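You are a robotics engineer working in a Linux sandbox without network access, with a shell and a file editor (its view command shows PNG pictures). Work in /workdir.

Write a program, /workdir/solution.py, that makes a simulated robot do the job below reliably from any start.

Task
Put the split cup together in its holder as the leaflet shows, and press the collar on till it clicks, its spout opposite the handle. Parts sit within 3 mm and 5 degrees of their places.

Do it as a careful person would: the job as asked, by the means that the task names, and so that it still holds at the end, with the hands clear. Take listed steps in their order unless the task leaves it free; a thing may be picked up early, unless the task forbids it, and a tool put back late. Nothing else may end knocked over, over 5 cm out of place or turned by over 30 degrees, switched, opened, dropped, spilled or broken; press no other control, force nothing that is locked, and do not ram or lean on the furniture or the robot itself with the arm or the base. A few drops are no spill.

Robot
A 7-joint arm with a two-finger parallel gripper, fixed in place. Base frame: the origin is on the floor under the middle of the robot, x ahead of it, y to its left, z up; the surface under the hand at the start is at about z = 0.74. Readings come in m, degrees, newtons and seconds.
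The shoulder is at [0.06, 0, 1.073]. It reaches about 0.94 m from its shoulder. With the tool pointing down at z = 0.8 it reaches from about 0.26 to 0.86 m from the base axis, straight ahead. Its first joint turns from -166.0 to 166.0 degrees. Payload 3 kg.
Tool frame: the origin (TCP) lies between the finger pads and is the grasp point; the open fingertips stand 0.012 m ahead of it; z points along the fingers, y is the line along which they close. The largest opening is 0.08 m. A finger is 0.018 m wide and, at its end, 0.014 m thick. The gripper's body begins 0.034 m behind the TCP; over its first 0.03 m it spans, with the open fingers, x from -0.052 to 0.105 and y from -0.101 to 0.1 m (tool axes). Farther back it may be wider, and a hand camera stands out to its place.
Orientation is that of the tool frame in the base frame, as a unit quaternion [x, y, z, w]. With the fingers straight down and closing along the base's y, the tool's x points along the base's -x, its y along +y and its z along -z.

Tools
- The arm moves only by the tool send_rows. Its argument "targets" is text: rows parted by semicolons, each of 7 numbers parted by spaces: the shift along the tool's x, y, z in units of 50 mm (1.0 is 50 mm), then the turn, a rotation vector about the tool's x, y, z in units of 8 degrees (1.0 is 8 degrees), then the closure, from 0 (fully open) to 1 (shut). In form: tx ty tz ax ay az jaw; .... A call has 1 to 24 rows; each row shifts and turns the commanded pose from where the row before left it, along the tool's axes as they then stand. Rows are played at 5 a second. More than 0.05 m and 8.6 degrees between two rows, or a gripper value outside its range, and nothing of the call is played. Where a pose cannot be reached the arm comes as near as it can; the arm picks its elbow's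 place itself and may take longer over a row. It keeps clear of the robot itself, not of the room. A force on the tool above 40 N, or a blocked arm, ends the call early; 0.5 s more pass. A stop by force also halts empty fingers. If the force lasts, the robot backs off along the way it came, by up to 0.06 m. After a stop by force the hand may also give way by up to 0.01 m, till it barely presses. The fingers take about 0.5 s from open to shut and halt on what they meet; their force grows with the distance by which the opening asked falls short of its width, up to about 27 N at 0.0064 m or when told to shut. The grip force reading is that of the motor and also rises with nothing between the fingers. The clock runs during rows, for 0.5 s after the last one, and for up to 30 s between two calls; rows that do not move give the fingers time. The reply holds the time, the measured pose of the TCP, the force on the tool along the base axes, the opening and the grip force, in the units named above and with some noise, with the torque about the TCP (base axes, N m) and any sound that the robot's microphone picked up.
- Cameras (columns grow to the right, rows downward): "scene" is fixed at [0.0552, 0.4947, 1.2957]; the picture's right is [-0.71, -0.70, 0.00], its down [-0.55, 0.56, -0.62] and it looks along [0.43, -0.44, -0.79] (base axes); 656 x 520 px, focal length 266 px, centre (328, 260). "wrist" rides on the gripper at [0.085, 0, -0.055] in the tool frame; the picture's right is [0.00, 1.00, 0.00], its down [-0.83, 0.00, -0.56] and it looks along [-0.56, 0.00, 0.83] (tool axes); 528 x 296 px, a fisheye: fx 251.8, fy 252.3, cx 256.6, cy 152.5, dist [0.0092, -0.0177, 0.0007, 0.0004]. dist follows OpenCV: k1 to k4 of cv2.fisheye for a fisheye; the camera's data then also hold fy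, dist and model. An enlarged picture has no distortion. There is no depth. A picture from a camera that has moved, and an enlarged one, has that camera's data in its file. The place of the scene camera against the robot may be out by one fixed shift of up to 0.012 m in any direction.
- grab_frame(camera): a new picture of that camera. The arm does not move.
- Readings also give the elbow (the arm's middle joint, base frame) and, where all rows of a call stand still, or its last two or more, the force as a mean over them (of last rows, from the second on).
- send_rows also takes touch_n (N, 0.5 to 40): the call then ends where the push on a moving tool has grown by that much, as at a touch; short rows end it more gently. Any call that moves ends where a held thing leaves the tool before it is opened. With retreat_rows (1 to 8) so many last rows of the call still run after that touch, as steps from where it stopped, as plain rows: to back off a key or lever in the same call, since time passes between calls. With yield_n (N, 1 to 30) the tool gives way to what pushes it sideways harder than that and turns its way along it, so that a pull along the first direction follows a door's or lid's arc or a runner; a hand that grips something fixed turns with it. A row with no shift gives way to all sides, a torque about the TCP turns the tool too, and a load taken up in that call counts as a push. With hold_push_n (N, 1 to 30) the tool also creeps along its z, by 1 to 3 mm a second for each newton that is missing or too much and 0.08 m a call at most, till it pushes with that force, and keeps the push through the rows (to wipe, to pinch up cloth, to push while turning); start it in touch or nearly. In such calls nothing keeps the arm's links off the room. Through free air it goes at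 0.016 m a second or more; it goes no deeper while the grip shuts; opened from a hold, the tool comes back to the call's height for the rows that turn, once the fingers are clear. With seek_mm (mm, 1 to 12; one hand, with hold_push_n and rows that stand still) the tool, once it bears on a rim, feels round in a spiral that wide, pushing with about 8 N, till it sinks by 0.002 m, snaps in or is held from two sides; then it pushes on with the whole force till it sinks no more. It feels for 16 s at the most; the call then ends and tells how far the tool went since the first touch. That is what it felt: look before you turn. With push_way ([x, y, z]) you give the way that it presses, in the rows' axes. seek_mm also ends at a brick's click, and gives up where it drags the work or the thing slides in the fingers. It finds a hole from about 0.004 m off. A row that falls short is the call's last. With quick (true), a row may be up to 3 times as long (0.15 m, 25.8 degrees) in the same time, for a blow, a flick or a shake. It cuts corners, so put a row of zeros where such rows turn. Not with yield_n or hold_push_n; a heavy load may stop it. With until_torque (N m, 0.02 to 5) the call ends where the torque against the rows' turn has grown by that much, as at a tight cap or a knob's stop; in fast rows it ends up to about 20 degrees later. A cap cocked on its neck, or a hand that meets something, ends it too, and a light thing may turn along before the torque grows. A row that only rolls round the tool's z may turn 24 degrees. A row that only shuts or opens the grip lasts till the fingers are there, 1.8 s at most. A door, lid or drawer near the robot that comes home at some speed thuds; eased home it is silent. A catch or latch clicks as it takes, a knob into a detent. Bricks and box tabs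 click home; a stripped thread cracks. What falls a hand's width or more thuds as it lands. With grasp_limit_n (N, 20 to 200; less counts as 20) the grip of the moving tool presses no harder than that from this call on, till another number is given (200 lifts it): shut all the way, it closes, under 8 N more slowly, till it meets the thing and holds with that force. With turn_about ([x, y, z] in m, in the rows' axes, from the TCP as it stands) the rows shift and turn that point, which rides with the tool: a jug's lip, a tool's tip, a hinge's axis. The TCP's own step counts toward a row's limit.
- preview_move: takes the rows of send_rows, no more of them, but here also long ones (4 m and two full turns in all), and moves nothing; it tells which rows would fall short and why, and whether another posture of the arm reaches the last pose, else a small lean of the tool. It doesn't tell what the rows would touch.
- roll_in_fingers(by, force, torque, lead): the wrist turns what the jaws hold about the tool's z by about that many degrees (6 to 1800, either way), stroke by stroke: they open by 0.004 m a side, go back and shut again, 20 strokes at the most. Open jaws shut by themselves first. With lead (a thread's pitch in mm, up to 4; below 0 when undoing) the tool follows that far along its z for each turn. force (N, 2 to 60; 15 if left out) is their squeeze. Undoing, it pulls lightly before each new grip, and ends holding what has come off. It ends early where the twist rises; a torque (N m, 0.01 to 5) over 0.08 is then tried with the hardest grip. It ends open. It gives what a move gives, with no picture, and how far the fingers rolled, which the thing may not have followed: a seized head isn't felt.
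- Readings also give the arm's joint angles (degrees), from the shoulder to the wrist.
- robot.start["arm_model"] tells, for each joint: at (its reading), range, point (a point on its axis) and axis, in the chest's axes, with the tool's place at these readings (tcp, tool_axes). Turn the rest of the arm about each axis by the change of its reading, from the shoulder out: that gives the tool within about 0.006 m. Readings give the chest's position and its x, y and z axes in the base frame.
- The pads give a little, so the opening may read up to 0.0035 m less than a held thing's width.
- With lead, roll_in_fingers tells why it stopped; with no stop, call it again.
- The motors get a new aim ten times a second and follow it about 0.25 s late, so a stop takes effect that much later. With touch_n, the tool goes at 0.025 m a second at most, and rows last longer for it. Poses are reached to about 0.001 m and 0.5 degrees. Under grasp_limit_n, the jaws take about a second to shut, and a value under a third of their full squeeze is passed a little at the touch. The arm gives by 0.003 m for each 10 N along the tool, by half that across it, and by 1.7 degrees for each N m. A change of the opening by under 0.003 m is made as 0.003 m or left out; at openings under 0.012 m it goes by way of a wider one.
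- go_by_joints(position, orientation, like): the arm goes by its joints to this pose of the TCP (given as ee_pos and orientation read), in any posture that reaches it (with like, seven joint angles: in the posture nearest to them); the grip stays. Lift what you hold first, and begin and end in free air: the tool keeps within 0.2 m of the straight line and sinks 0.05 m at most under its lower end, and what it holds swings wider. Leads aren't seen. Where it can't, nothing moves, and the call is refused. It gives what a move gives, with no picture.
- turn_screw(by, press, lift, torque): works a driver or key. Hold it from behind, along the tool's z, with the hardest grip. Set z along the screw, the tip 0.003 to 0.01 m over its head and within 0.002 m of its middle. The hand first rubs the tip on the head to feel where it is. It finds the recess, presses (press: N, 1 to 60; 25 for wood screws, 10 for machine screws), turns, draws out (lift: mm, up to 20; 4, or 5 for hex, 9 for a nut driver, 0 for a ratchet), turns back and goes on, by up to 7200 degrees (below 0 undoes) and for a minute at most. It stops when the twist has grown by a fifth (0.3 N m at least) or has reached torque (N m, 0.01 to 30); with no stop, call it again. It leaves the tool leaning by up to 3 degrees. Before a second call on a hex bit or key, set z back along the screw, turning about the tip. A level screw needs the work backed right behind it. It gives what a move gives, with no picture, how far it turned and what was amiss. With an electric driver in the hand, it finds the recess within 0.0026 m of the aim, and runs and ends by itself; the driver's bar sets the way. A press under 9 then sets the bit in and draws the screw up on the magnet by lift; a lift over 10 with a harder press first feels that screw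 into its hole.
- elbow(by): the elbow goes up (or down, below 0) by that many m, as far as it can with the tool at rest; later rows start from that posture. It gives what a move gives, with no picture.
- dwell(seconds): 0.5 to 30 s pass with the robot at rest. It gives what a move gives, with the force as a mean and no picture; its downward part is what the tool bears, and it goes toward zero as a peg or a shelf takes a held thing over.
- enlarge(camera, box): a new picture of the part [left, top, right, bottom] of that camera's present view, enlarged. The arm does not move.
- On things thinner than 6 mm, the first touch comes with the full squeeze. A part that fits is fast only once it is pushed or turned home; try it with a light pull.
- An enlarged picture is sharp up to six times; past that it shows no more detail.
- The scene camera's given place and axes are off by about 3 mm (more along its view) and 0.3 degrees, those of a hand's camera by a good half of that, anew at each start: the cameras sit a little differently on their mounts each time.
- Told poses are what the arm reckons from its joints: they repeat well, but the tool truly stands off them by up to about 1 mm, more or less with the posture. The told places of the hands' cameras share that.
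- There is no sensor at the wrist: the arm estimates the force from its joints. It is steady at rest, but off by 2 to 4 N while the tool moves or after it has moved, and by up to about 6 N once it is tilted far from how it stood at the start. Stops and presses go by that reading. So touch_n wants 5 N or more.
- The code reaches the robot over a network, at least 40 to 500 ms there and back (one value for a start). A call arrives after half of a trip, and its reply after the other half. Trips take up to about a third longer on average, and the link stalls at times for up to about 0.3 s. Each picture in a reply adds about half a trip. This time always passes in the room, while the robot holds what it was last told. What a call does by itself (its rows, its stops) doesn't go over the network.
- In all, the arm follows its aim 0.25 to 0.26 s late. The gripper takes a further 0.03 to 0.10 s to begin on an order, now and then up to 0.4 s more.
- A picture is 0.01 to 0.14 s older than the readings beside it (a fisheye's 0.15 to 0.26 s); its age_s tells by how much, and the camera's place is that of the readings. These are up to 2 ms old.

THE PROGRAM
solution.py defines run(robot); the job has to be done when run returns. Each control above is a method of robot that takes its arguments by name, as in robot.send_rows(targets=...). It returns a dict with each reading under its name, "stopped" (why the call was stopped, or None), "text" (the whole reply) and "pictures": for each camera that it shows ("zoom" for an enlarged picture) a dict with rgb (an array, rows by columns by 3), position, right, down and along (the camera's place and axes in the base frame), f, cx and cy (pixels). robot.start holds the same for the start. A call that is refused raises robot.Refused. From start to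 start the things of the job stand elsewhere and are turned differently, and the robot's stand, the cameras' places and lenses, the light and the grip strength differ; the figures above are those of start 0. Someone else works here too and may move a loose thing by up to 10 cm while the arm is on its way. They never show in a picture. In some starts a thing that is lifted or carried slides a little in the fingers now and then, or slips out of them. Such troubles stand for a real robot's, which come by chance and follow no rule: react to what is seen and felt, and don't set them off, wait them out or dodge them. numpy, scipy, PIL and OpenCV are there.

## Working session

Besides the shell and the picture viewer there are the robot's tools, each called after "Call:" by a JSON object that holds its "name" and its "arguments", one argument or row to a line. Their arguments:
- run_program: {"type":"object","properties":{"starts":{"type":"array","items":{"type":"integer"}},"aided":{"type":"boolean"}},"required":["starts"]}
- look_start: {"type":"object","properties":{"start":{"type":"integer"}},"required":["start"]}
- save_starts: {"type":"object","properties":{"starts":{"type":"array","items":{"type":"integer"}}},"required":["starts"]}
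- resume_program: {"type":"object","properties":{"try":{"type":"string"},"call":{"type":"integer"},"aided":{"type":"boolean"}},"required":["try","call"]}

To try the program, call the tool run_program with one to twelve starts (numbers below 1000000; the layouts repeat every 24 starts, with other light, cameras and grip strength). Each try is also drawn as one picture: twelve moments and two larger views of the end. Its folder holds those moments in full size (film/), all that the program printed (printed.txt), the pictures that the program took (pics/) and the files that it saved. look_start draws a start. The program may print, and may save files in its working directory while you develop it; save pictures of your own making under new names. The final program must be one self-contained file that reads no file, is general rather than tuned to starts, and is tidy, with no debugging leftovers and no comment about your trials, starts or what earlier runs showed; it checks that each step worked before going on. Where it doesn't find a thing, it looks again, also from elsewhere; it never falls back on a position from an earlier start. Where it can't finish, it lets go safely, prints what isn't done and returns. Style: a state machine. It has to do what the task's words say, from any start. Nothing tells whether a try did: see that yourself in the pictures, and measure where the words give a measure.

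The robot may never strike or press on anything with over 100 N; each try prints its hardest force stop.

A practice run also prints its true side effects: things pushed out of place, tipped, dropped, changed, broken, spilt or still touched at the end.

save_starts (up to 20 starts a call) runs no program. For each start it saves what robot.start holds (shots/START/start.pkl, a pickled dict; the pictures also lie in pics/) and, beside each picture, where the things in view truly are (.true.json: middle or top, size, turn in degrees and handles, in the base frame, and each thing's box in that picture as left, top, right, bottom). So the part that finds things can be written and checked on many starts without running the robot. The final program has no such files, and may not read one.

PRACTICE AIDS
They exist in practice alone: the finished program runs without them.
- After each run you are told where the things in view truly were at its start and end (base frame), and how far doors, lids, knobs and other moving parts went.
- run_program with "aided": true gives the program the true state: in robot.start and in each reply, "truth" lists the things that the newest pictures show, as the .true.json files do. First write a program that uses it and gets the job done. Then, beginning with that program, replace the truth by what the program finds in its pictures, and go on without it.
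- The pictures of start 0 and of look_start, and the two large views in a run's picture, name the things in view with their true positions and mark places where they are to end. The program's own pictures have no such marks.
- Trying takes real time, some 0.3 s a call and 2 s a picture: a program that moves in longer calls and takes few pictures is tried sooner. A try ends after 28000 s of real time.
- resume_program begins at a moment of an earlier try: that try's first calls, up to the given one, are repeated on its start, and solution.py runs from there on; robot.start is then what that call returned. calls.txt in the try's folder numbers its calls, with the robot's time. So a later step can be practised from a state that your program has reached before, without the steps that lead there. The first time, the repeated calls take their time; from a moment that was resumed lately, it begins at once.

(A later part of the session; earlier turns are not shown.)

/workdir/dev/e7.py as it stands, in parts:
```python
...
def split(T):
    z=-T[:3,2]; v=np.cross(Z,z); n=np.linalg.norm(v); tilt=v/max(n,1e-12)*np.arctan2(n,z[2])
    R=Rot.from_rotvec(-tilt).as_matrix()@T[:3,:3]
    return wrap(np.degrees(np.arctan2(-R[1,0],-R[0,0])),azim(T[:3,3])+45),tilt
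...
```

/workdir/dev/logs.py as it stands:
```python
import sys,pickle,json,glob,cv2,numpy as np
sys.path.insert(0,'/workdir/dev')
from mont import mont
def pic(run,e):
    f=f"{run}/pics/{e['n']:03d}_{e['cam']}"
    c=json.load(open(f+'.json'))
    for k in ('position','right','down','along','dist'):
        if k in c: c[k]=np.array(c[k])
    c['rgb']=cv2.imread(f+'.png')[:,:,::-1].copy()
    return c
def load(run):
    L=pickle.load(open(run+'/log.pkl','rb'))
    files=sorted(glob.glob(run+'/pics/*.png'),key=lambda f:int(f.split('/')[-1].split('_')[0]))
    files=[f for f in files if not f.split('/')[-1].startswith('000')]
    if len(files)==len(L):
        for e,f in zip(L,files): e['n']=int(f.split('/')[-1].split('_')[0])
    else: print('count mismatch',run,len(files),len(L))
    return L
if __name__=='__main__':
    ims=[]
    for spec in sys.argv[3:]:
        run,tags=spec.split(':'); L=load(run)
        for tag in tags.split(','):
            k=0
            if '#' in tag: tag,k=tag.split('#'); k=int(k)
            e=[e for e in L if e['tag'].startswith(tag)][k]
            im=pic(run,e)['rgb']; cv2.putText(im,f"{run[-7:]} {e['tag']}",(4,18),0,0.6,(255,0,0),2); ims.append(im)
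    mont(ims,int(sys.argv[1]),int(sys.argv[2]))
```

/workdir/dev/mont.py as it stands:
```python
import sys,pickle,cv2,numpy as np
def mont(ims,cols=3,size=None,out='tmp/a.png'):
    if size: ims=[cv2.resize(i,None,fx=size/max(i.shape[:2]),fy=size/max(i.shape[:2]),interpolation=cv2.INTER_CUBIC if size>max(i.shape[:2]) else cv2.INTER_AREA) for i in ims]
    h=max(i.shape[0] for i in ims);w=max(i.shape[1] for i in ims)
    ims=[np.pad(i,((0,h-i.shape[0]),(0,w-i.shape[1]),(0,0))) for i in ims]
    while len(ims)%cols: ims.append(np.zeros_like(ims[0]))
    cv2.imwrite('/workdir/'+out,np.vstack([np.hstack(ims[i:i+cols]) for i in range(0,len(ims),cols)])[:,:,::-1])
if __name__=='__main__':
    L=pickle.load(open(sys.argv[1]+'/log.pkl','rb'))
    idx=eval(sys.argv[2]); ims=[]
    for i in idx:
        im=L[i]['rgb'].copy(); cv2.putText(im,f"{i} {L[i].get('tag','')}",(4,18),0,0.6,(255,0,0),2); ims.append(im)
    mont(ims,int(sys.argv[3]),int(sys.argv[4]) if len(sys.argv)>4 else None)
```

View /workdir/tmp/a.png

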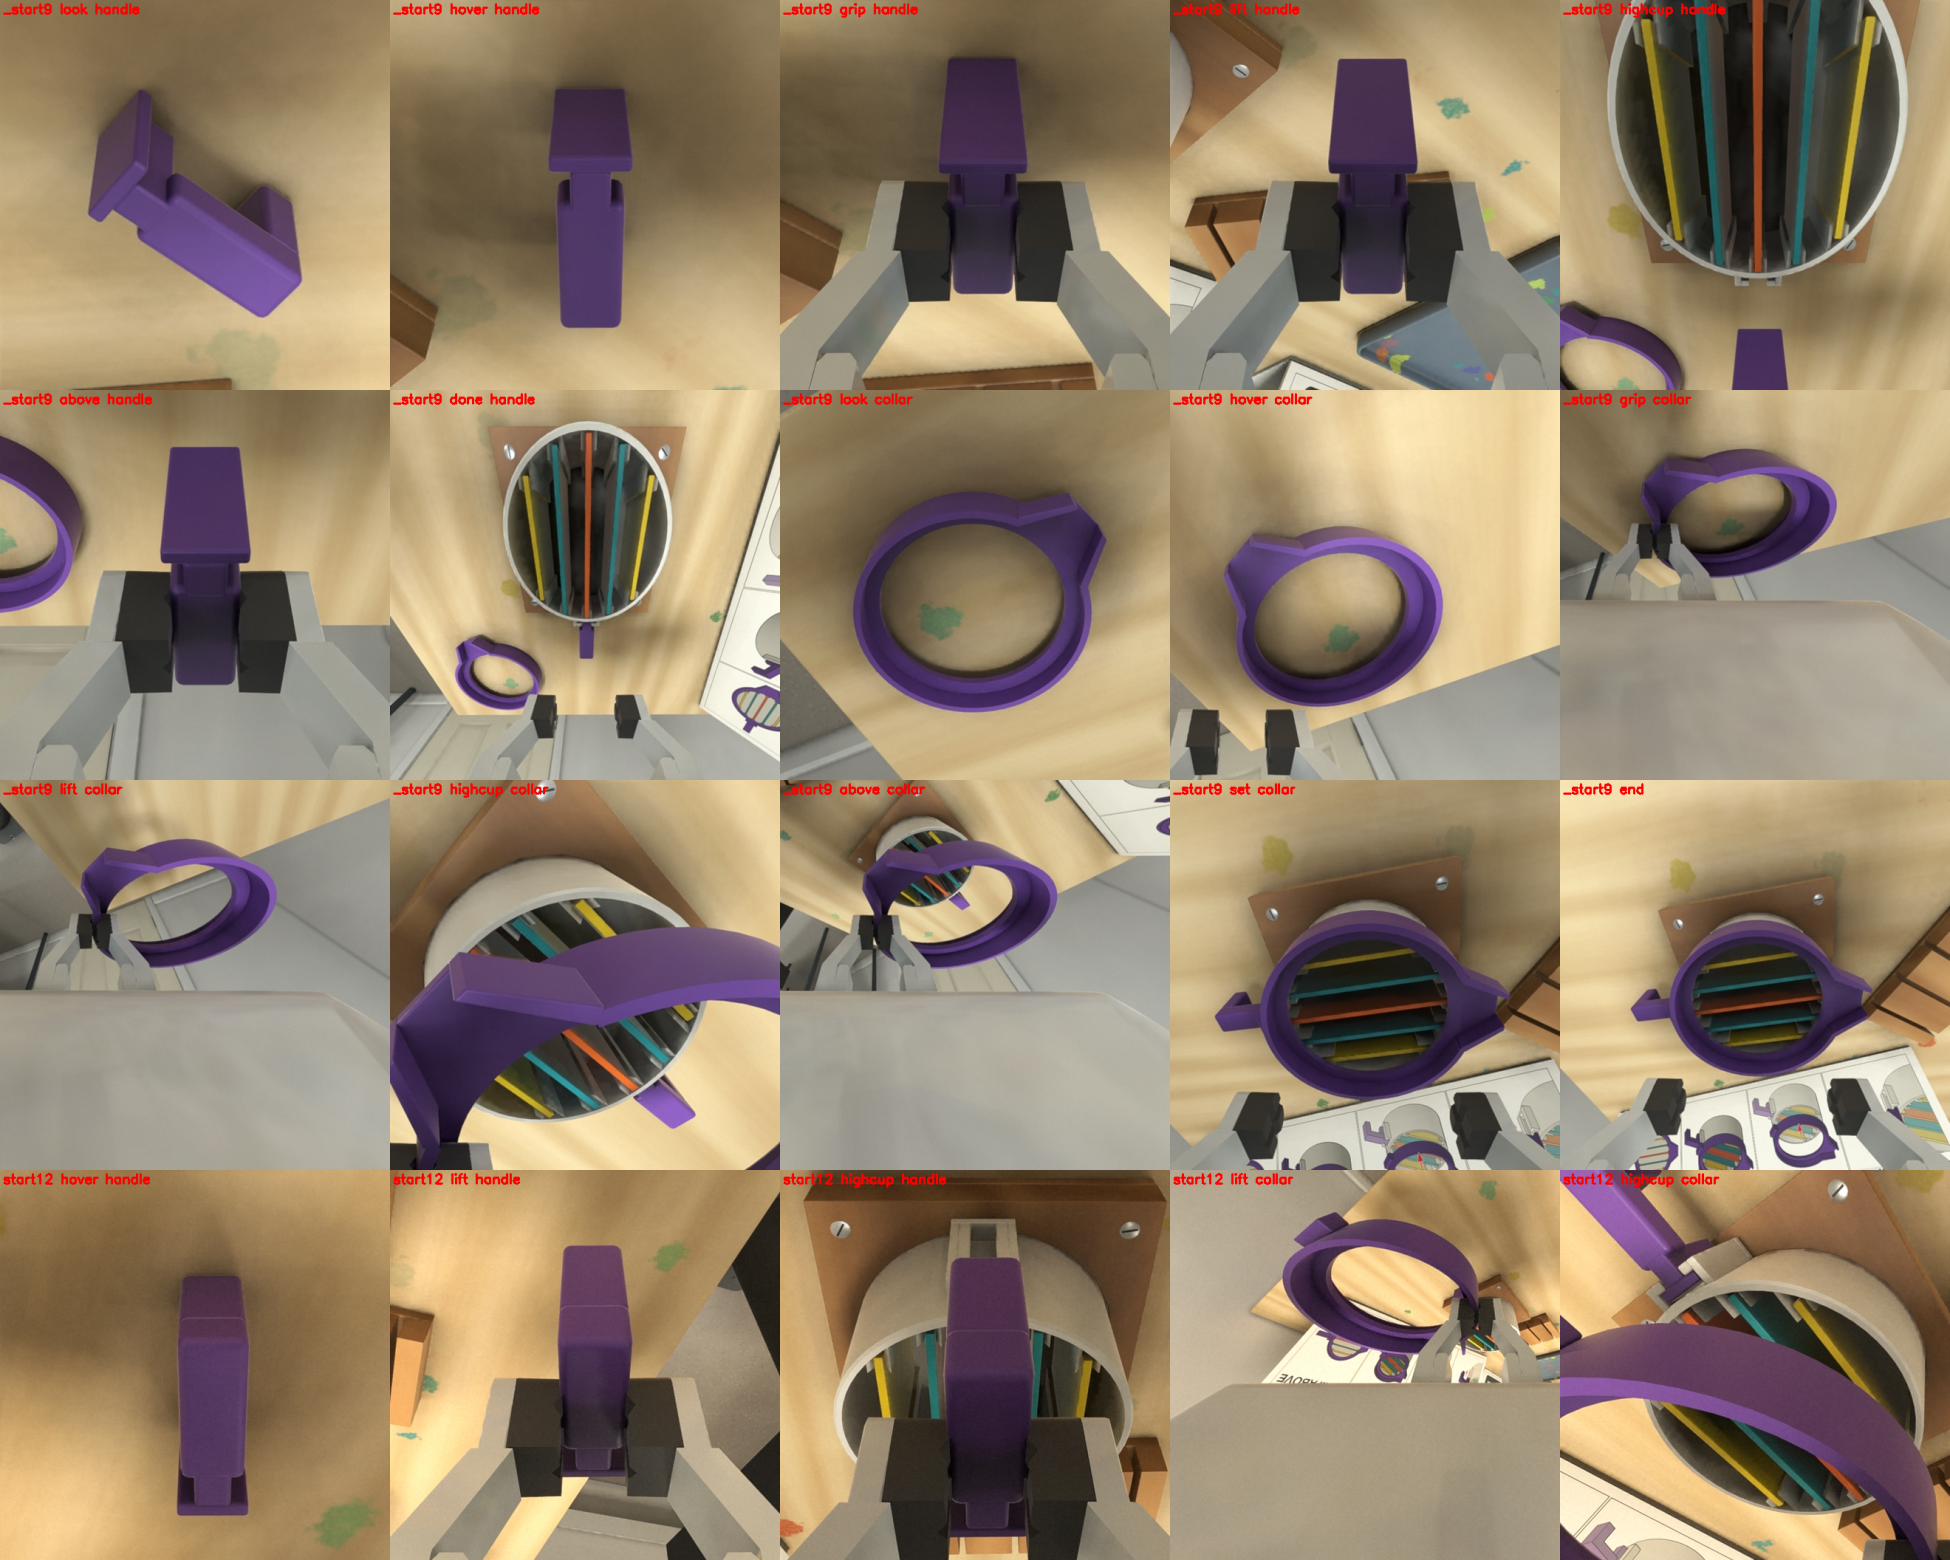

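```bash
cd /workdir && cat runs/014_start9/pics/0*_zoom.json | head -c 700; echo; ls runs/014_start9/pics | head -8; python3 - <<'E'
import pickle,json,glob,numpy as np
for s in range(24):
    d=pickle.load(open(f'shots/{s}/start.pkl','rb'))
    T=[]
    for f in glob.glob(f'shots/{s}/pics/*.true.json'):
        j=json.load(open(f)); T+= j if isinstance(j,list) else j.get('things',j)
    seen={}
    for t in T: seen.setdefault(t['name'],t)
    def g(n):
        L=[t for k,t in seen.items() if n in k]
        return '%s(%.2f,%.2f,%.3f;%d)'%(n[:3],*L[0]['centre'],L[0]['yaw']) if L else n[:3]+'-'
    print(s,np.round(d['ee_pos'],2),*[g(n) for n in('cup body','long div','handle','collar')])
print({k:(v if k!='rgb' else 0) for k,v in d['pictures']['wrist'].items()})
print([ (t['name'],t['size']) for t in seen.values()])
E
```

```text
{"position": [0.5532, 0.4594, 0.947], "right": [0.7062, 0.708, 0.0031], "down": [0.585, -0.5862, 0.5605], "along": [0.3986, -0.3941, -0.8281], "f": 508.7, "cx": 195.8, "cy": 343.8, "age_s": 0.174}{"position": [0.5534, 0.3396, 0.9477], "right": [-0.7063, 0.7079, 0.0011], "down": [0.5863, 0.5843, 0.5611], "along": [0.3966, 0.397, -0.8277], "f": 555.2, "cx": 277.0, "cy": 303.9, "age_s": 0.165}{"position": [0.6733, 0.3396, 0.9472], "right": [-0.7098, -0.7044, -0.0015], "down": [-0.5841, 0.5874, 0.5601], "along": [-0.3937, 0.3984, -0.8284], "f": 480.3, "cx": 337.1, "cy": 366.6, "age_s": 0.165}{"position": [0.5941, 0.4809, 0.9344], "right": [-0.9846, -0.1747, -0.0004], "down": [-0.1452, 0.8165, 0.
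000_scene.json
000_scene.png
000_wrist.json
000_wrist.png
002_wrist.json
002_wrist.png
004_wrist.json
004_wrist.png
0 [0.36 0.41 1.05] cup(0.46,0.37,0.777;-45) lon(0.38,0.52,0.775;-53) han(0.50,0.24,0.756;-30) col(0.59,0.29,0.752;-47)
1 [-0.18  0.45  1.08] cup- lon(0.02,0.81,0.775;-9) han(0.33,0.60,0.756;172) col(0.38,0.77,0.752;-176)
2 [0.45 0.3  1.05] cup(0.67,0.44,0.777;-45) lon(0.53,0.61,0.775;-17) han(0.62,0.28,0.756;173) col(0.79,0.33,0.752;-160)
3 [0.42 0.05 1.05] cup- lon(0.45,0.61,0.775;-22) han(0.52,0.19,0.756;-122) col(0.71,0.31,0.752;-117)
4 [-0.02  0.5   1.06] cup(0.21,0.69,0.777;0) lon(0.02,0.79,0.775;1) han(0.11,0.52,0.756;-70) col(0.23,0.54,0.752;-2)
5 [0.36 0.43 1.08] cup(0.16,0.59,0.777;0) lon(0.00,0.56,0.775;0) han(0.20,0.48,0.756;177) col(0.36,0.59,0.752;44)
6 [0.39 0.13 1.08] cup- lon(0.52,0.57,0.775;-38) han(0.74,0.20,0.756;-117) col(0.80,0.32,0.752;-158)
7 [0.48 0.08 1.1 ] cup(0.53,0.30,0.777;-45) lon(0.50,0.47,0.775;-80) han(0.42,0.15,0.756;-106) col(0.59,0.12,0.752;61)
8 [0.36 0.33 1.06] cup- lon(-0.01,0.83,0.775;-4) han(0.35,0.60,0.756;-129) col(0.34,0.72,0.752;-3)
9 [0.25 0.45 1.08] cup- lon(0.58,0.56,0.775;-80) han(0.49,0.37,0.756;91) col(0.66,0.20,0.752;-26)
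10 [0.09 0.43 1.04] cup(0.26,0.74,0.777;0) lon(0.09,0.71,0.775;3) han(0.41,0.61,0.756;-99) col(0.44,0.71,0.752;180)
11 [0.49 0.26 1.07] cup(0.53,0.44,0.777;-45) lon(0.35,0.56,0.775;-10) han(0.57,0.27,0.756;-83) col(0.69,0.35,0.752;135)
12 [0.13 0.37 1.  ] cup(0.26,0.64,0.777;0) lon(0.12,0.68,0.775;2) han(0.29,0.49,0.756;20) col(0.44,0.60,0.752;-4)
13 [0.04 0.4  1.07] cup- lon(0.06,0.73,0.775;-35) han(0.37,0.60,0.756;9) col(0.38,0.71,0.752;-2)
14 [0.44 0.22 1.03] cup(0.53,0.37,0.777;-45) lon(0.43,0.53,0.775;-35) han(0.34,0.30,0.756;-21) col(0.61,0.20,0.752;178)
15 [0.44 0.24 1.08] cup(0.63,0.41,0.777;-45) lon(0.54,0.63,0.775;-8) han(0.70,0.48,0.756;159) col(0.68,0.20,0.752;-39)
16 [0.41 0.3  1.09] cup- lon(0.83,0.12,0.775;-96) han(0.60,0.11,0.756;52) col(0.88,-0.23,0.752;66)
17 [0.09 0.44 1.09] cup- lon(0.40,0.55,0.775;-46) han(0.54,0.52,0.756;96) col(0.61,0.30,0.752;-104)
18 [0.38 0.3  1.02] cup(0.60,0.37,0.777;-45) lon(0.44,0.54,0.775;-15) han(0.50,0.22,0.756;145) col(0.73,0.25,0.752;-94)
19 [0.39 0.12 1.03] cup(0.53,0.37,0.777;-45) lon(0.45,0.58,0.775;-34) han(0.53,0.13,0.756;-60) col(0.67,0.24,0.752;77)
20 [0.31 0.45 1.03] cup(0.16,0.69,0.777;0) lon(-0.01,0.74,0.775;6) han(0.18,0.52,0.756;23) col(0.32,0.69,0.752;166)
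21 [0.03 0.38 1.08] cup- lon(0.42,0.60,0.775;-43) han(0.38,0.36,0.756;-123) col(0.66,0.29,0.752;-150)
22 [0.09 0.37 1.04] cup- lon(0.39,0.48,0.775;-21) han(0.47,0.21,0.756;-5) col(0.63,0.24,0.752;60)
23 [0.18 0.4  1.01] cup(0.21,0.64,0.777;0) lon(0.00,0.74,0.775;29) han(0.39,0.50,0.756;-64) col(0.38,0.70,0.752;-161)
{'position': array([0.0938, 0.3995, 1.0647]), 'right': array([-0.0015,  1.    ,  0.0016]), 'down': array([8.271e-01, 2.000e-04, 5.620e-01]), 'along': array([ 0.562 ,  0.0022, -0.8271]), 'f': 251.8, 'cx': 256.6, 'cy': 152.5, 'fy': 252.3, 'dist': array([ 0.0092, -0.0177,  0.0007,  0.0004]), 'model': 'fisheye', 'age_s': 0.218, 'rgb': 0}
[('short divider', [0.069, 0.003, 0.058]), ('medium divider', [0.092, 0.003, 0.058]), ('long divider', [0.099, 0.003, 0.058]), ('slide-in handle', [0.046, 0.016, 0.032]), ('spout collar', [0.136, 0.113, 0.024]), ('split cup body', [0.114, 0.105, 0.062]), ('slotted block', [0.08, 0.16, 0.022])]
```

```bash
cd /workdir && python3 dev/logs.py 4 480 "runs/014_start10:look collar#1,hover collar" "runs/014_start11:look collar#1,hover collar" "runs/014_start14:look collar#1,hover collar" "runs/015_start17:look collar#1,hover collar" "runs/015_start18:look collar#1,hover collar" "runs/015_start19:look collar#1,hover collar"
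```

```text
(no output)
```

View /workdir/tmp/a.png

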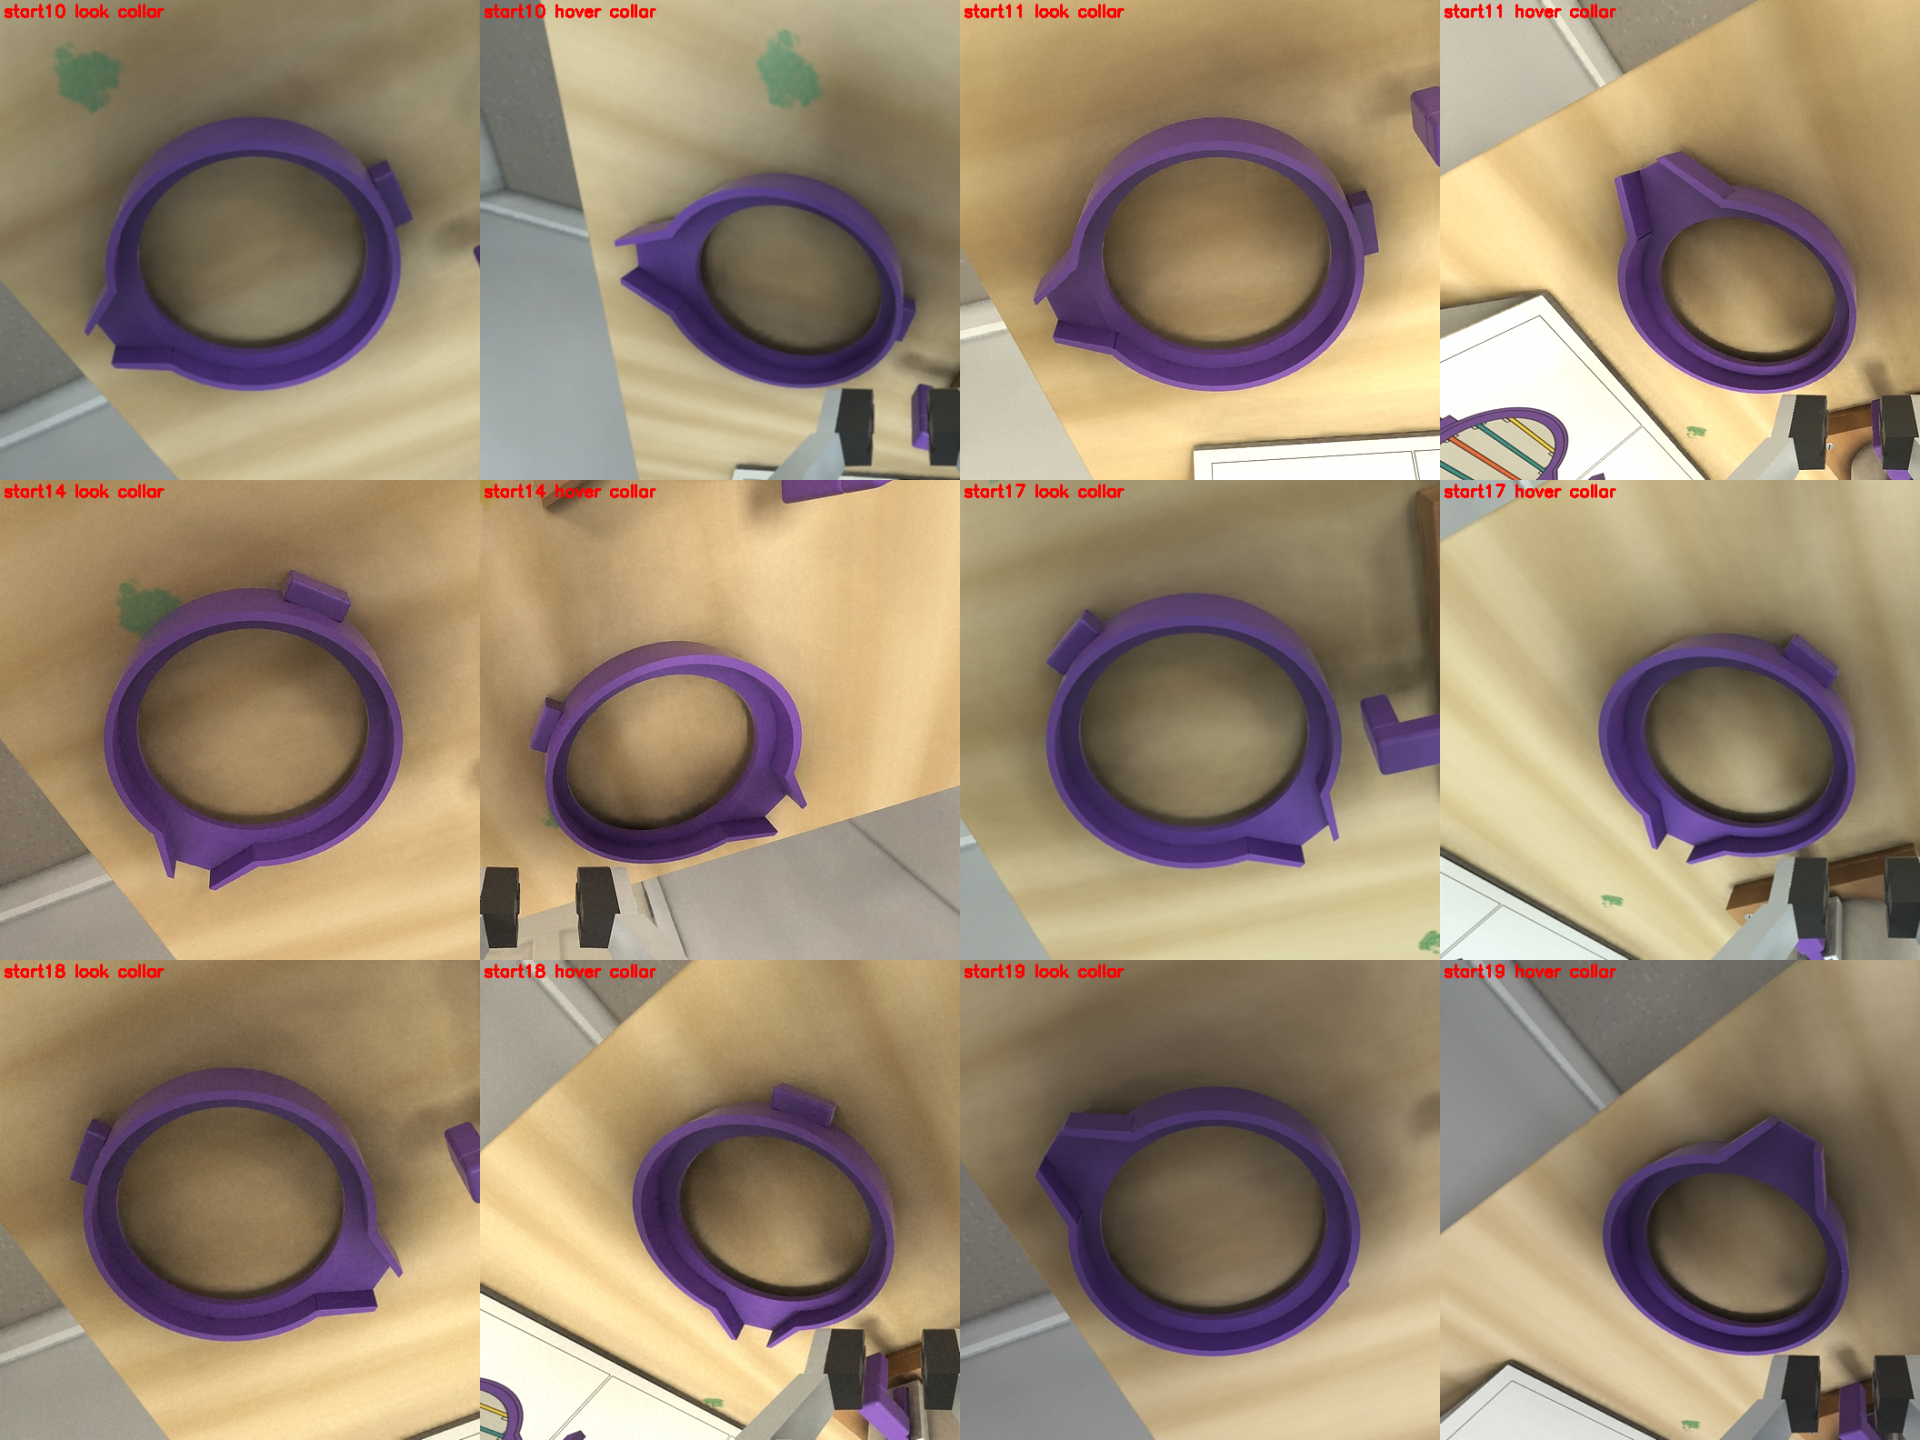

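```bash
mkdir -p /workdir/src && cd /workdir
cat > src/a_geometry.py <<'E'
"""Put the split cup together: five dividers, the handle, and the collar pressed on till it clicks.

Parts are found by fitting their outlines to pictures of the wrist camera. A state machine (Job)
takes each part through finding, grasping, checking the hold, fitting and checking the result.
Lengths are in metres and angles in degrees; part drawings are written in millimetres.
"""
import itertools
from dataclasses import dataclass

import cv2
import numpy as np
from scipy.ndimage import map_coordinates
from scipy.spatial.transform import Rotation

MM = 0.001
UP = np.array([0.0, 0.0, 1.0])


# ---------------------------------------------------------------- poses (4 x 4 matrices)

def pose(position=(0, 0, 0), rotation=np.eye(3)):
    matrix = np.eye(4)
    matrix[:3, :3], matrix[:3, 3] = rotation, position
    return matrix


def turn(x=0.0, y=0.0, z=0.0):
    """The rotation matrix of a rotation vector."""
    return Rotation.from_rotvec([x, y, z], degrees=True).as_matrix()


def rotation_vector(rotation):
    return Rotation.from_matrix(rotation).as_rotvec(degrees=True)


def inverse(frame):
    return np.linalg.inv(frame)


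def place(frame, points):
    """Points given in a frame, in the frame's parent."""
    return np.asarray(points) @ frame[:3, :3].T + frame[:3, 3]


def shifted(frame, by):
    return pose(frame[:3, 3] + by, frame[:3, :3])


def turned_about(frame, rotation, pivot):
    return pose(pivot + rotation @ (frame[:3, 3] - pivot), rotation @ frame[:3, :3])


def heading(yaw):
    return np.array([np.cos(np.radians(yaw)), np.sin(np.radians(yaw)), 0.0])


def bearing(vector):
    return float(np.degrees(np.arctan2(vector[1], vector[0])))


def wrap(angle, middle=0.0, period=360.0):
    return (angle - middle + period / 2) % period - period / 2 + middle


def length(vector):
    return float(np.linalg.norm(vector))


def angle_between(a, b):
    return float(np.degrees(np.arctan2(length(np.cross(a, b)), np.dot(a, b))))


# ---------------------------------------------------------------- shapes (lists of convex solids)

def box(xs, ys, zs, bevel=0.0):
    """The corners of a box, its edges cut back by a bevel."""
    corners = np.array(list(itertools.product(xs, ys, zs)), float)
    if bevel:
        inward = np.sign(corners.mean(0) - corners) * bevel
        corners = np.vstack([corners + inward * keep for keep in 1 - np.eye(3)])
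    return corners * MM


def ring(radii, zs, first=0.0, last=360.0, step=7.5):
    """A ring, or an arc of one, as a row of wedges."""
    angles = np.radians(np.linspace(first, last, round((last - first) / step) + 1))
    return [np.array([(r * np.cos(a), r * np.sin(a), z) for a in pair for r in radii for z in zs]) * MM
            for pair in zip(angles, angles[1:])]


def both_sides(solid):
    return [solid, solid * (1, -1, 1)]


def divider_shape(size):
    half = size / 2
    return [np.array([(side * x, y, z) for side in (-1, 1) for y in (-1.5, 1.5)
                      for x, z in ((half, 58), (half, 1.5), (half - 1.5, 0))]) * MM]


HANDLE_SHAPE = [box((-22.7, -19.2), (-8, 8), (0, 32), 0.5),
                box((-19.2, -11.7), (-4, 4), (0, 32), 0.5),
                box((-11.7, 22.7), (-7, 7), (22, 32), 0.9),
                box((12.7, 22.7), (-7, 7), (0, 32), 0.9)]
COLLAR_SHAPE = (ring((53.5, 56.5), (0, 24), -157.5, 157.5) + ring((53.5, 56.5), (0, 12), 157.5, 202.5)
                + ring((45, 53.5), (8, 12)) + [box((55, 64), (-12, 12), (0, 8), 0.6)]
                + both_sides(np.array([(-50, 20, 12), (-52, 22, 12), (-50, 20, 24), (-52, 22, 24),
                                       (-70, 8, 16), (-72, 10, 16), (-70, 8, 24), (-72, 10, 24)]) * MM)
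                + [np.array([(x, s * y, z) for s in (-1, 1) for x, y, z in
                             ((-50, 20, 8), (-50, 20, 12), (-69, 9, 14), (-69, 9, 17))]) * MM])
E
cat > src/b_view.py <<'E'


# ---------------------------------------------------------------- pictures

class View:
    """A picture and its camera, whose told place is put right by an offset."""

    def __init__(self, picture, offset=np.zeros(3)):
        self.rgb = cv2.GaussianBlur(np.asarray(picture["rgb"], np.float32), (0, 0), 0.7)
        self.size = self.rgb.shape[:2]
        self.origin = np.asarray(picture["position"], float) + offset
        self.axes = np.array([picture["right"], picture["down"], picture["along"]], float)
        self.focal = np.array([picture["f"], picture.get("fy", picture["f"])], float)
        self.centre = np.array([picture["cx"], picture["cy"]], float) - 0.5
        self.fisheye = picture["dist"] if picture.get("model") == "fisheye" else None
        self.maps = {}

    def radius(self, angle):
        """How far from the centre, in focal lengths, a ray at this angle to the axis falls."""
        if self.fisheye is None:
            return np.tan(np.minimum(angle, 1.5))
        return angle * np.polyval([*self.fisheye[::-1], 1.0], angle ** 2)

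    def project(self, points):
        local = (np.asarray(points) - self.origin) @ self.axes.T
        aside = np.linalg.norm(local[..., :2], axis=-1, keepdims=True) + 1e-12
        angle = np.minimum(np.arctan2(aside, local[..., 2:]), 1.6)
        return self.centre + self.focal * self.radius(angle) * local[..., :2] / aside

    def on_level(self, pixel, z):
        """The point at height z that a pixel shows, or None if it looks past that level."""
        aside = (np.asarray(pixel, float) - self.centre) / self.focal + 1e-9
        angles = np.linspace(0, 1.45, 600)
        angle = np.interp(length(aside), self.radius(angles), angles)
        ray = np.r_[np.sin(angle) * aside / length(aside), np.cos(angle)] @ self.axes
        return self.origin + ray * (z - self.origin[2]) / ray[2] if ray[2] < -0.2 else None

    def inside(self, pixels, margin=0):
        return ((pixels >= margin) & (pixels <= np.array(self.size[::-1]) - 1 - margin)).all(-1)

    def draw(self, solids, frame=np.eye(4)):
        """The mask that solids cover, and the hull of each as (corner numbers, pixels)."""
        mask, hulls = np.zeros(self.size, np.uint8), []
        pixels = self.project(place(frame, np.vstack(solids))).astype(np.float32)
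        for corners in np.split(pixels, np.cumsum([len(solid) for solid in solids])[:-1]):
            order = cv2.convexHull(corners, returnPoints=False)[:, 0]
            cv2.fillConvexPoly(mask, np.rint(corners[order] * 16).astype(np.int32), 1, shift=4)
            hulls.append((order, corners[order]))
        return mask, hulls


def sample(image, pixels):
    """Values of a picture at pixels given as (..., 2), between the pixels' centres too."""
    if image.ndim == 3:
        return np.stack([sample(image[..., channel], pixels) for channel in range(3)], -1)
    return map_coordinates(image, [pixels[..., 1], pixels[..., 0]], np.float32, order=1, mode="nearest")
E
cat > dev/data.py <<'E'
import sys,glob,numpy as np,cv2
sys.path.insert(0,'/workdir/dev')
from logs import load,pic
from mont import mont
ns={}
def lib(*names):
    import types
    m=types.ModuleType('sol'); sys.modules['sol']=m
    exec(compile(''.join(open(f).read() for f in sorted(glob.glob('/workdir/src/*.py')) if not names or f.split('/')[-1][0] in names),'sol','exec'),m.__dict__); return m
RUNS=sorted(glob.glob('/workdir/runs/011_start[23]')+glob.glob('/workdir/runs/012_*')+glob.glob('/workdir/runs/014_*')+glob.glob('/workdir/runs/015_*'),key=lambda r:int(r.split('start')[-1]))
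def tpose(S,t):
    n=t['name']; R=S.turn(z=t['yaw']); c=np.array(t['centre'],float)
    if 'cup body' in n: c=c-0.0045*R[:,0]; c[2]=0.808
    elif 'collar' in n: c=c+0.0042*R[:,0]; c[2]-=0.012
    elif 'handle' in n: c[2]-=0.016
    elif 'divider' in n: c[2]-=0.029
    return S.pose(c,R)
def tfind(e,name,near=None):
    L=[t for t in e['truth'] or [] if name in t['name']]
    if near is not None: L.sort(key=lambda t:np.linalg.norm(np.array(t['centre'])-near))
    return L
E
cat > tmp/col.py <<'E'
import sys; sys.path.insert(0,'dev')
from data import *
S=lib()
import collections
out=collections.defaultdict(list)
for run in RUNS:
    L=load(run); row={}
    acc=collections.defaultdict(list)
    for e in L:
        if not e['tag'].startswith(('hover','look','survey')) or e['cam']=='scene': continue
        P=pic(run,e); v=S.View(P); hsv=cv2.cvtColor(v.rgb/255,cv2.COLOR_RGB2HSV)
        if e['tag']=='survey':
            t=tfind(e,'cup body')
            if not t: continue
            F=tpose(S,t[0])
            for k,pts in dict(holder=[(s*.045,u*.06,-.05) for s in(-1,1) for u in (-1,1)]+[(s*.06,u*.045,-.05) for s in(-1,1) for u in (-1,1)]).items():
                uv=v.project(S.place(F,pts)); uv=uv[np.argsort(uv[:,1])[:4]]; acc[k].append(S.sample(hsv,uv))
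            uv=v.project(S.place(F,np.c_[np.random.uniform(-.03,.03,(200,2)),np.zeros(200)])); acc['cup'].append(S.sample(hsv,uv))
            continue
        name=e['tag'].split(' ',1)[1]
        if e['cam']!='zoom': continue
        for k,sh in (('handle',S.HANDLE_SHAPE),('collar',S.COLLAR_SHAPE),('long',S.divider_shape(99)),('medium',S.divider_shape(92)),('short',S.divider_shape(69))):
            if k not in name: continue
            t=tfind(e,k,e['p'])
            if not t: continue
            m,_=v.draw(sh,tpose(S,t[0])); 
            if 'div' in name:
                m=cv2.dilate(m,np.ones((9,9))); h0={'long':15,'medium':180,'short':50}[k]
                px=hsv[m>0]; px=px[np.argsort(-px[:,1]*(np.abs(px[:,0]-h0)<(12 if k!='medium' else 40)))[:len(px)//4]]; acc[k].append(px)
            else:
                acc['purple'].append(hsv[cv2.erode(m,np.ones((15,15)))>0])
                r=cv2.dilate(m,np.ones((61,61)))-cv2.dilate(m,np.ones((31,31))); acc['wood'].append(hsv[r>0])
    s=run.split('start')[-1]
    for k in('purple','long','short','medium','wood','holder','cup'):
        a=np.vstack(acc[k]); q=np.percentile(a,[10,90],axis=0); s+=' %s %3d-%3d %2d-%2d|'%(k[:2],q[0,0],q[1,0],100*q[0,1],100*q[1,1])
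    print(s)
E
python3 tmp/col.py
```

```text
1 pu 257-270 36-58| lo  19- 25 65-75| sh  44- 53 66-77| me 168-188 29-69| wo  37- 44 22-31| ho  28- 30 37-40| cu 184-200  6- 9|
2 pu 270-294 33-51| lo  19- 20 79-82| sh  47- 48 81-85| me 177-178 62-68| wo  34- 38 34-42| ho  27- 29 51-52| cu  48- 53  7-11|
3 pu 268-283 38-55| lo  17- 18 78-85| sh  43- 47 80-84| me 180-182 60-67| wo  31- 36 31-41| ho  25- 26 49-50| cu  32- 39  4- 8|
4 pu 277-299 37-53| lo  17- 19 79-83| sh  41- 45 81-85| me 173-175 57-64| wo  31- 35 39-47| ho  26- 27 56-57| cu  35- 37 15-18|
5 pu 268-285 39-55| lo  18- 19 77-81| sh  43- 48 80-83| me 181-183 60-67| wo  32- 36 32-42| ho  25- 26 48-51| cu  34- 44  4- 8|
6 pu 259-272 36-55| lo  18- 19 73-77| sh  46- 52 75-78| me 185-186 65-70| wo  37- 42 24-33| ho  28- 30 33-48| cu 168-194  4- 6|
7 pu 269-293 32-55| lo  18- 20 78-82| sh  42- 48 79-83| me 178-180 59-66| wo  33- 37 32-41| ho  26- 28 45-51| cu  39- 49  5-10|
8 pu 272-291 35-53| lo  18- 20 77-82| sh  43- 47 81-84| me 174-177 56-65| wo  34- 38 34-44| ho  26- 28 51-53| cu  42- 47  9-13|
9 pu 266-290 35-56| lo  18- 19 76-80| sh  44- 49 78-82| me 178-181 58-66| wo  35- 40 30-39| ho  27- 29 48-50| cu  59- 77  4- 7|
10 pu 259-268 41-58| lo  19- 20 72-76| sh  48- 53 74-79| me 184-186 63-70| wo  39- 46 24-32| ho  29- 31 41-44| cu 166-189  5- 7|
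11 pu 272-290 34-51| lo  18- 20 75-80| sh  40- 48 77-83| me 174-176 54-60| wo  35- 39 35-43| ho  28- 30 52-53| cu  48- 54  9-14|
12 pu 280-324 32-49| lo  18- 19 80-85| sh  41- 46 83-86| me 170-172 56-65| wo  33- 36 42-48| ho  26- 28 55-57| cu  38- 41 17-21|
13 pu 270-300 31-54| lo  18- 19 79-84| sh  43- 48 80-83| me 175-177 60-66| wo  34- 39 35-43| ho  28- 29 51-54| cu  46- 53  7-12|
14 pu 272-306 33-52| lo  18- 19 78-80| sh  43- 47 79-83| me 176-178 58-61| wo  32- 36 35-44| ho  26- 27 52-55| cu  35- 42  9-14|
15 pu 260-280 34-56| lo  18- 20 70-75| sh  47- 51 72-79| me 183-184 59-66| wo  37- 43 24-35| ho  28- 30 42-44| cu 144-184  3- 5|
16 pu 264-292 29-53| lo  19- 20 75-80| sh  46- 51 78-82| me 179-181 61-68| wo  36- 42 31-39| ho  28- 31 44-47| cu  73-105  3- 7|
17 pu 260-282 31-55| lo  20- 21 74-78| sh  49- 52 77-80| me 181-183 63-69| wo  39- 46 28-36| ho  29- 31 43-44| cu 126-171  4- 6|
18 pu 269-288 35-52| lo  18- 21 75-82| sh  41- 48 77-82| me 175-179 53-61| wo  34- 39 33-43| ho  26- 29 51-53| cu  44- 54  7-12|
19 pu 262-276 39-57| lo  18- 19 77-80| sh  45- 50 77-82| me 184-186 65-70| wo  34- 39 26-35| ho  25- 27 43-44| cu 118-201  1- 3|
20 pu 265-287 35-56| lo  18- 19 76-81| sh  47- 49 78-82| me 182-184 62-70| wo  32- 39 27-38| ho  25- 27 46-47| cu  48-108  0- 4|
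21 pu 270-284 37-53| lo  18- 19 79-82| sh  44- 48 80-83| me 178-180 60-66| wo  32- 37 34-44| ho  24- 28 49-52| cu  37- 45  7-12|
22 pu 272-298 34-53| lo  17- 19 75-78| sh  43- 47 77-81| me 168-179 41-61| wo  32- 36 35-43| ho  26- 27 51-53| cu  36- 40  8-12|
23 pu 265-287 33-56| lo  16- 18 71-78| sh  39- 47 61-79| me 153-186 26-62| wo  30- 34 28-38| ho  24- 25 42-48| cu  16-282  1- 3|
```

```bash
cd /workdir && cat > tmp/ov.py <<'E'
import sys; sys.path.insert(0,'dev')
from data import *
S=lib()
def fingers(w):
    h=w/2*1000
    return S.both_sides(S.box((-9,9),(h,h+14),(-10,12)))+S.both_sides(np.array([(x,h+y,z) for x in(-10,10) for y,z in((7,-10),(14,-10),(14,-34),(30,-34))])*.001)
ims=[]
for run,tag in (('runs/014_start9','lift long'),('runs/014_start12','lift handle'),('runs/014_start12','survey'),('runs/014_start12','look collar')):
    L=load(run); e=[e for e in L if e['tag'].startswith(tag)][0]; P=pic(run,e); v=S.View(P)
    k=2; im=cv2.resize(P['rgb'],None,fx=k,fy=k,interpolation=cv2.INTER_CUBIC)
    for s in fingers(e['width']):
        uv=(v.project(S.place(S.pose(e['p'],e['R']),s))+.5)*k
        for i in range(8):
            for j in range(i):
                if bin(i^j).count('1')==1: cv2.line(im,tuple(map(int,uv[i])),tuple(map(int,uv[j])),(0,255,0),1)
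    ims.append(im)
mont(ims,2,900)
E
python3 tmp/ov.py
```

```text
(no output)
```

View /workdir/tmp/a.png

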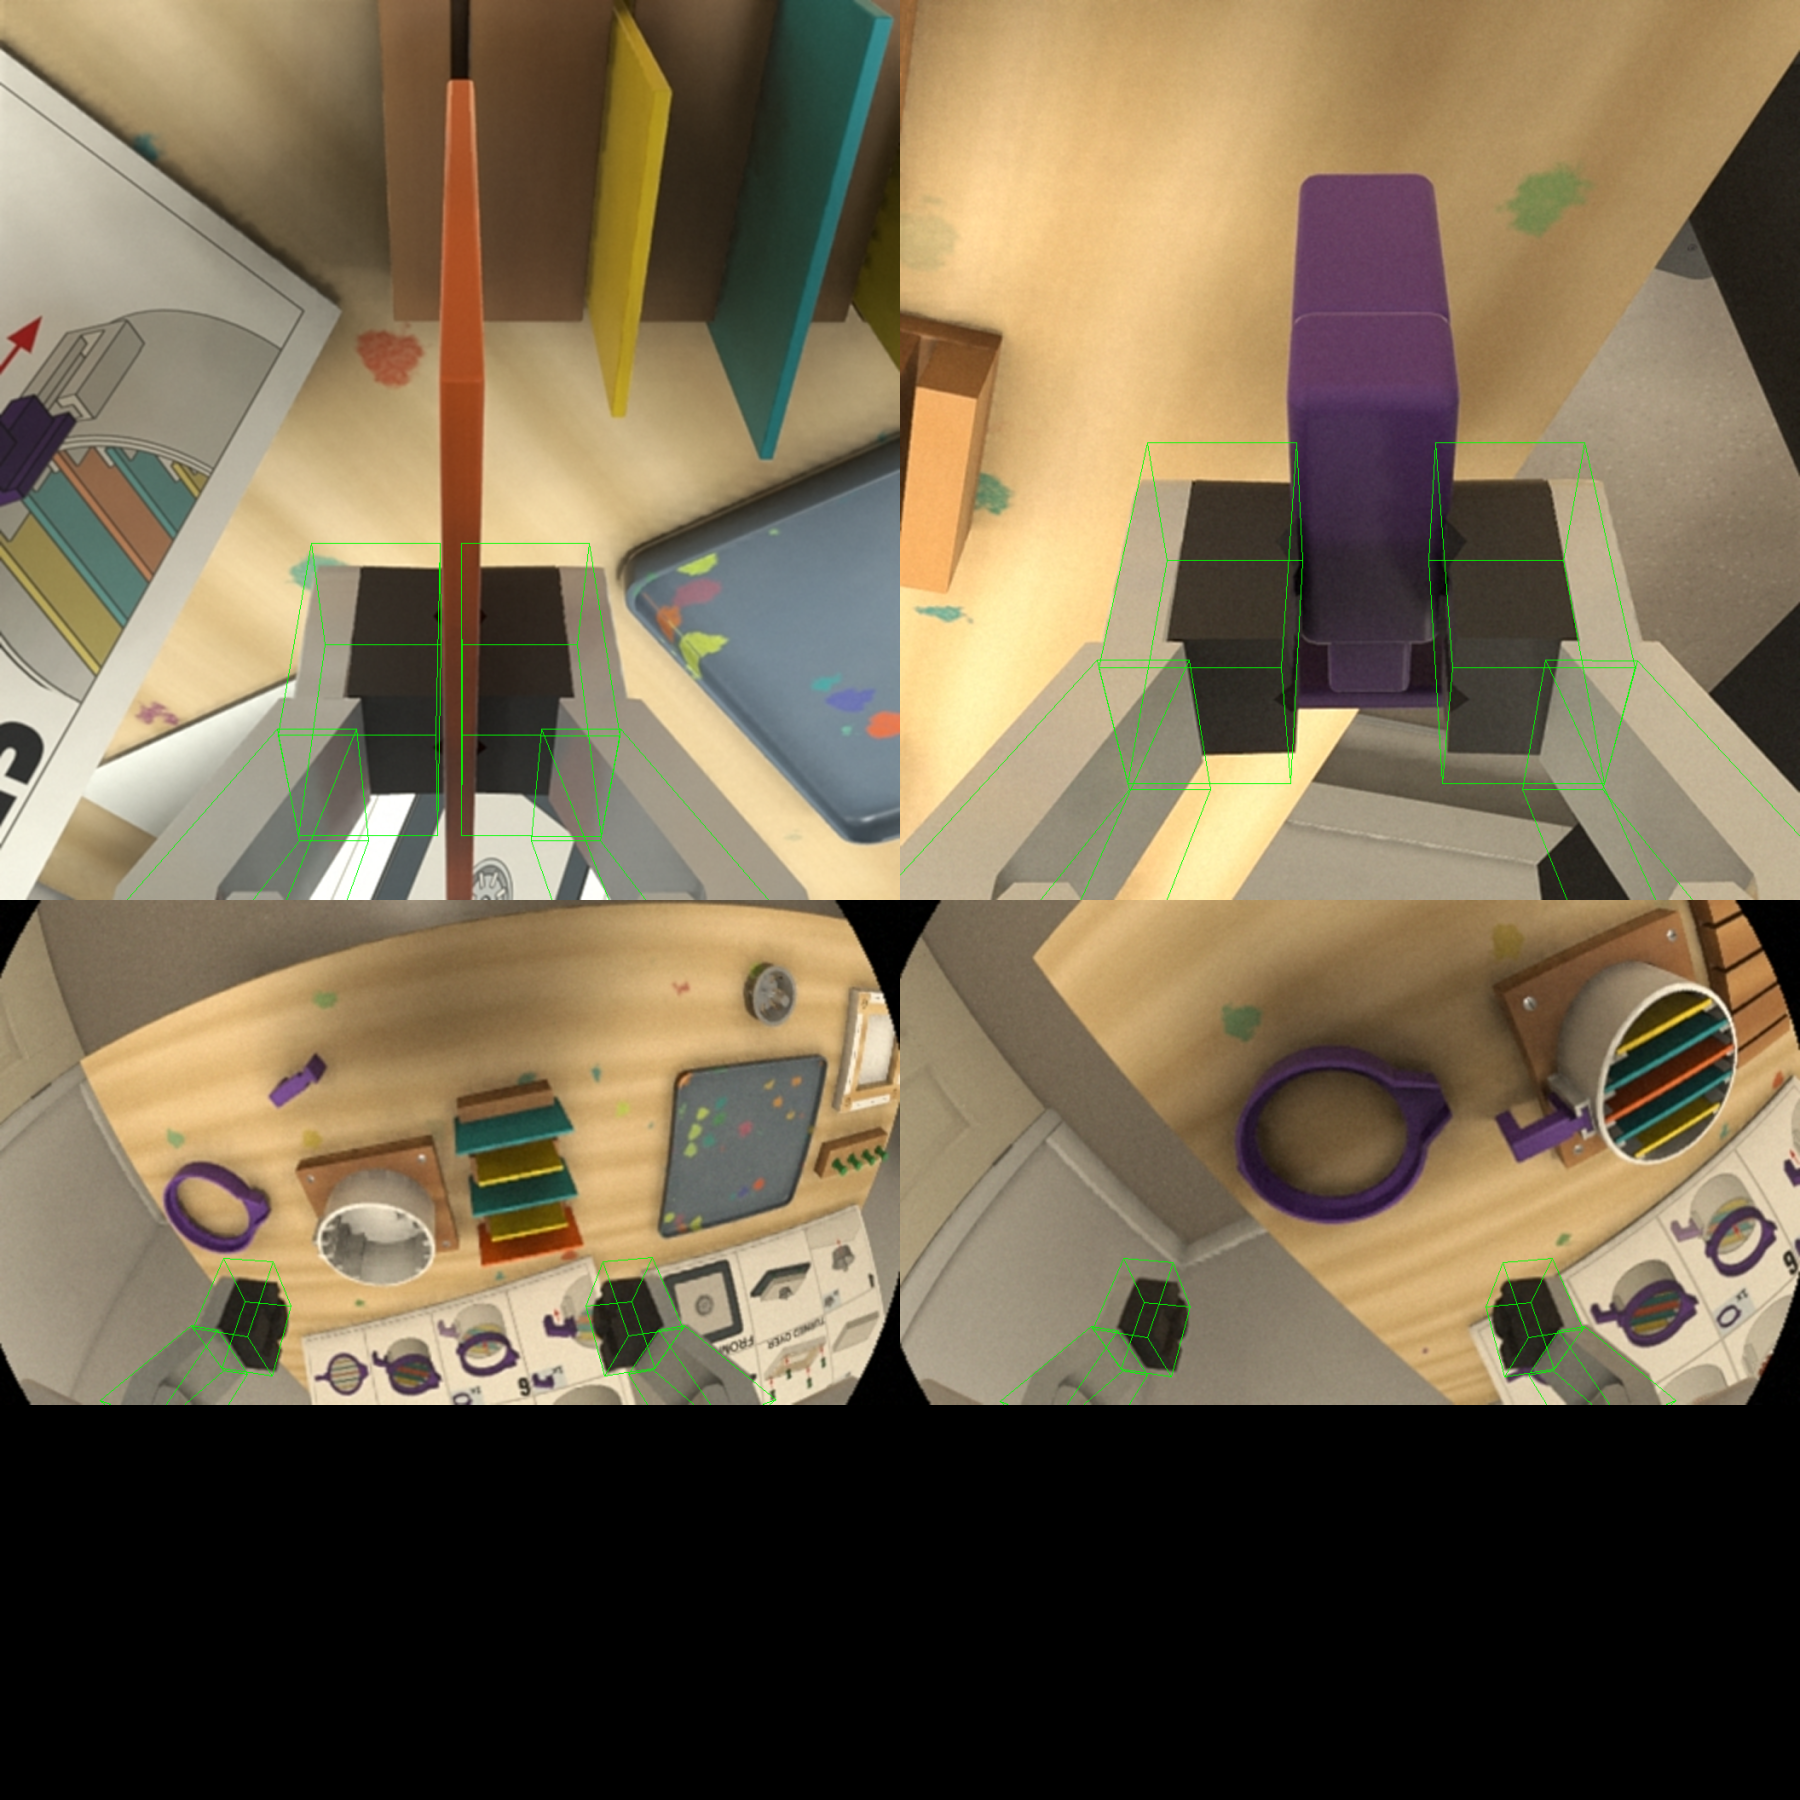

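```bash
cd /workdir && cat > tmp/ov.py <<'E'
import sys; sys.path.insert(0,'dev')
from data import *
import geo
S=lib()
ims=[]
for run,tag,k in (('runs/014_start9','cup',2),('runs/014_start10','abovecup long',0),('runs/014_start12','abovecup short',1),('runs/015_start17','done long',0),('runs/014_start12','highcup handle',0),('runs/015_start19','cup',1)):
    L=load(run); e=[e for e in L if e['tag'].startswith(tag)][k]; P=pic(run,e); v=S.View(P)
    F=tpose(S,tfind(e,'cup body')[0]); u=v.project(S.place(F,[[0.052,0,-0.008]]))[0].astype(int)
    im=np.pad(P['rgb'],((100,100),(100,100),(0,0)))[u[1]+100-75:u[1]+100+75,u[0]+100-75:u[0]+100+75]
    ims.append(im)
mont(ims,3,600)
E
python3 tmp/ov.py
```

```text
(no output)
```

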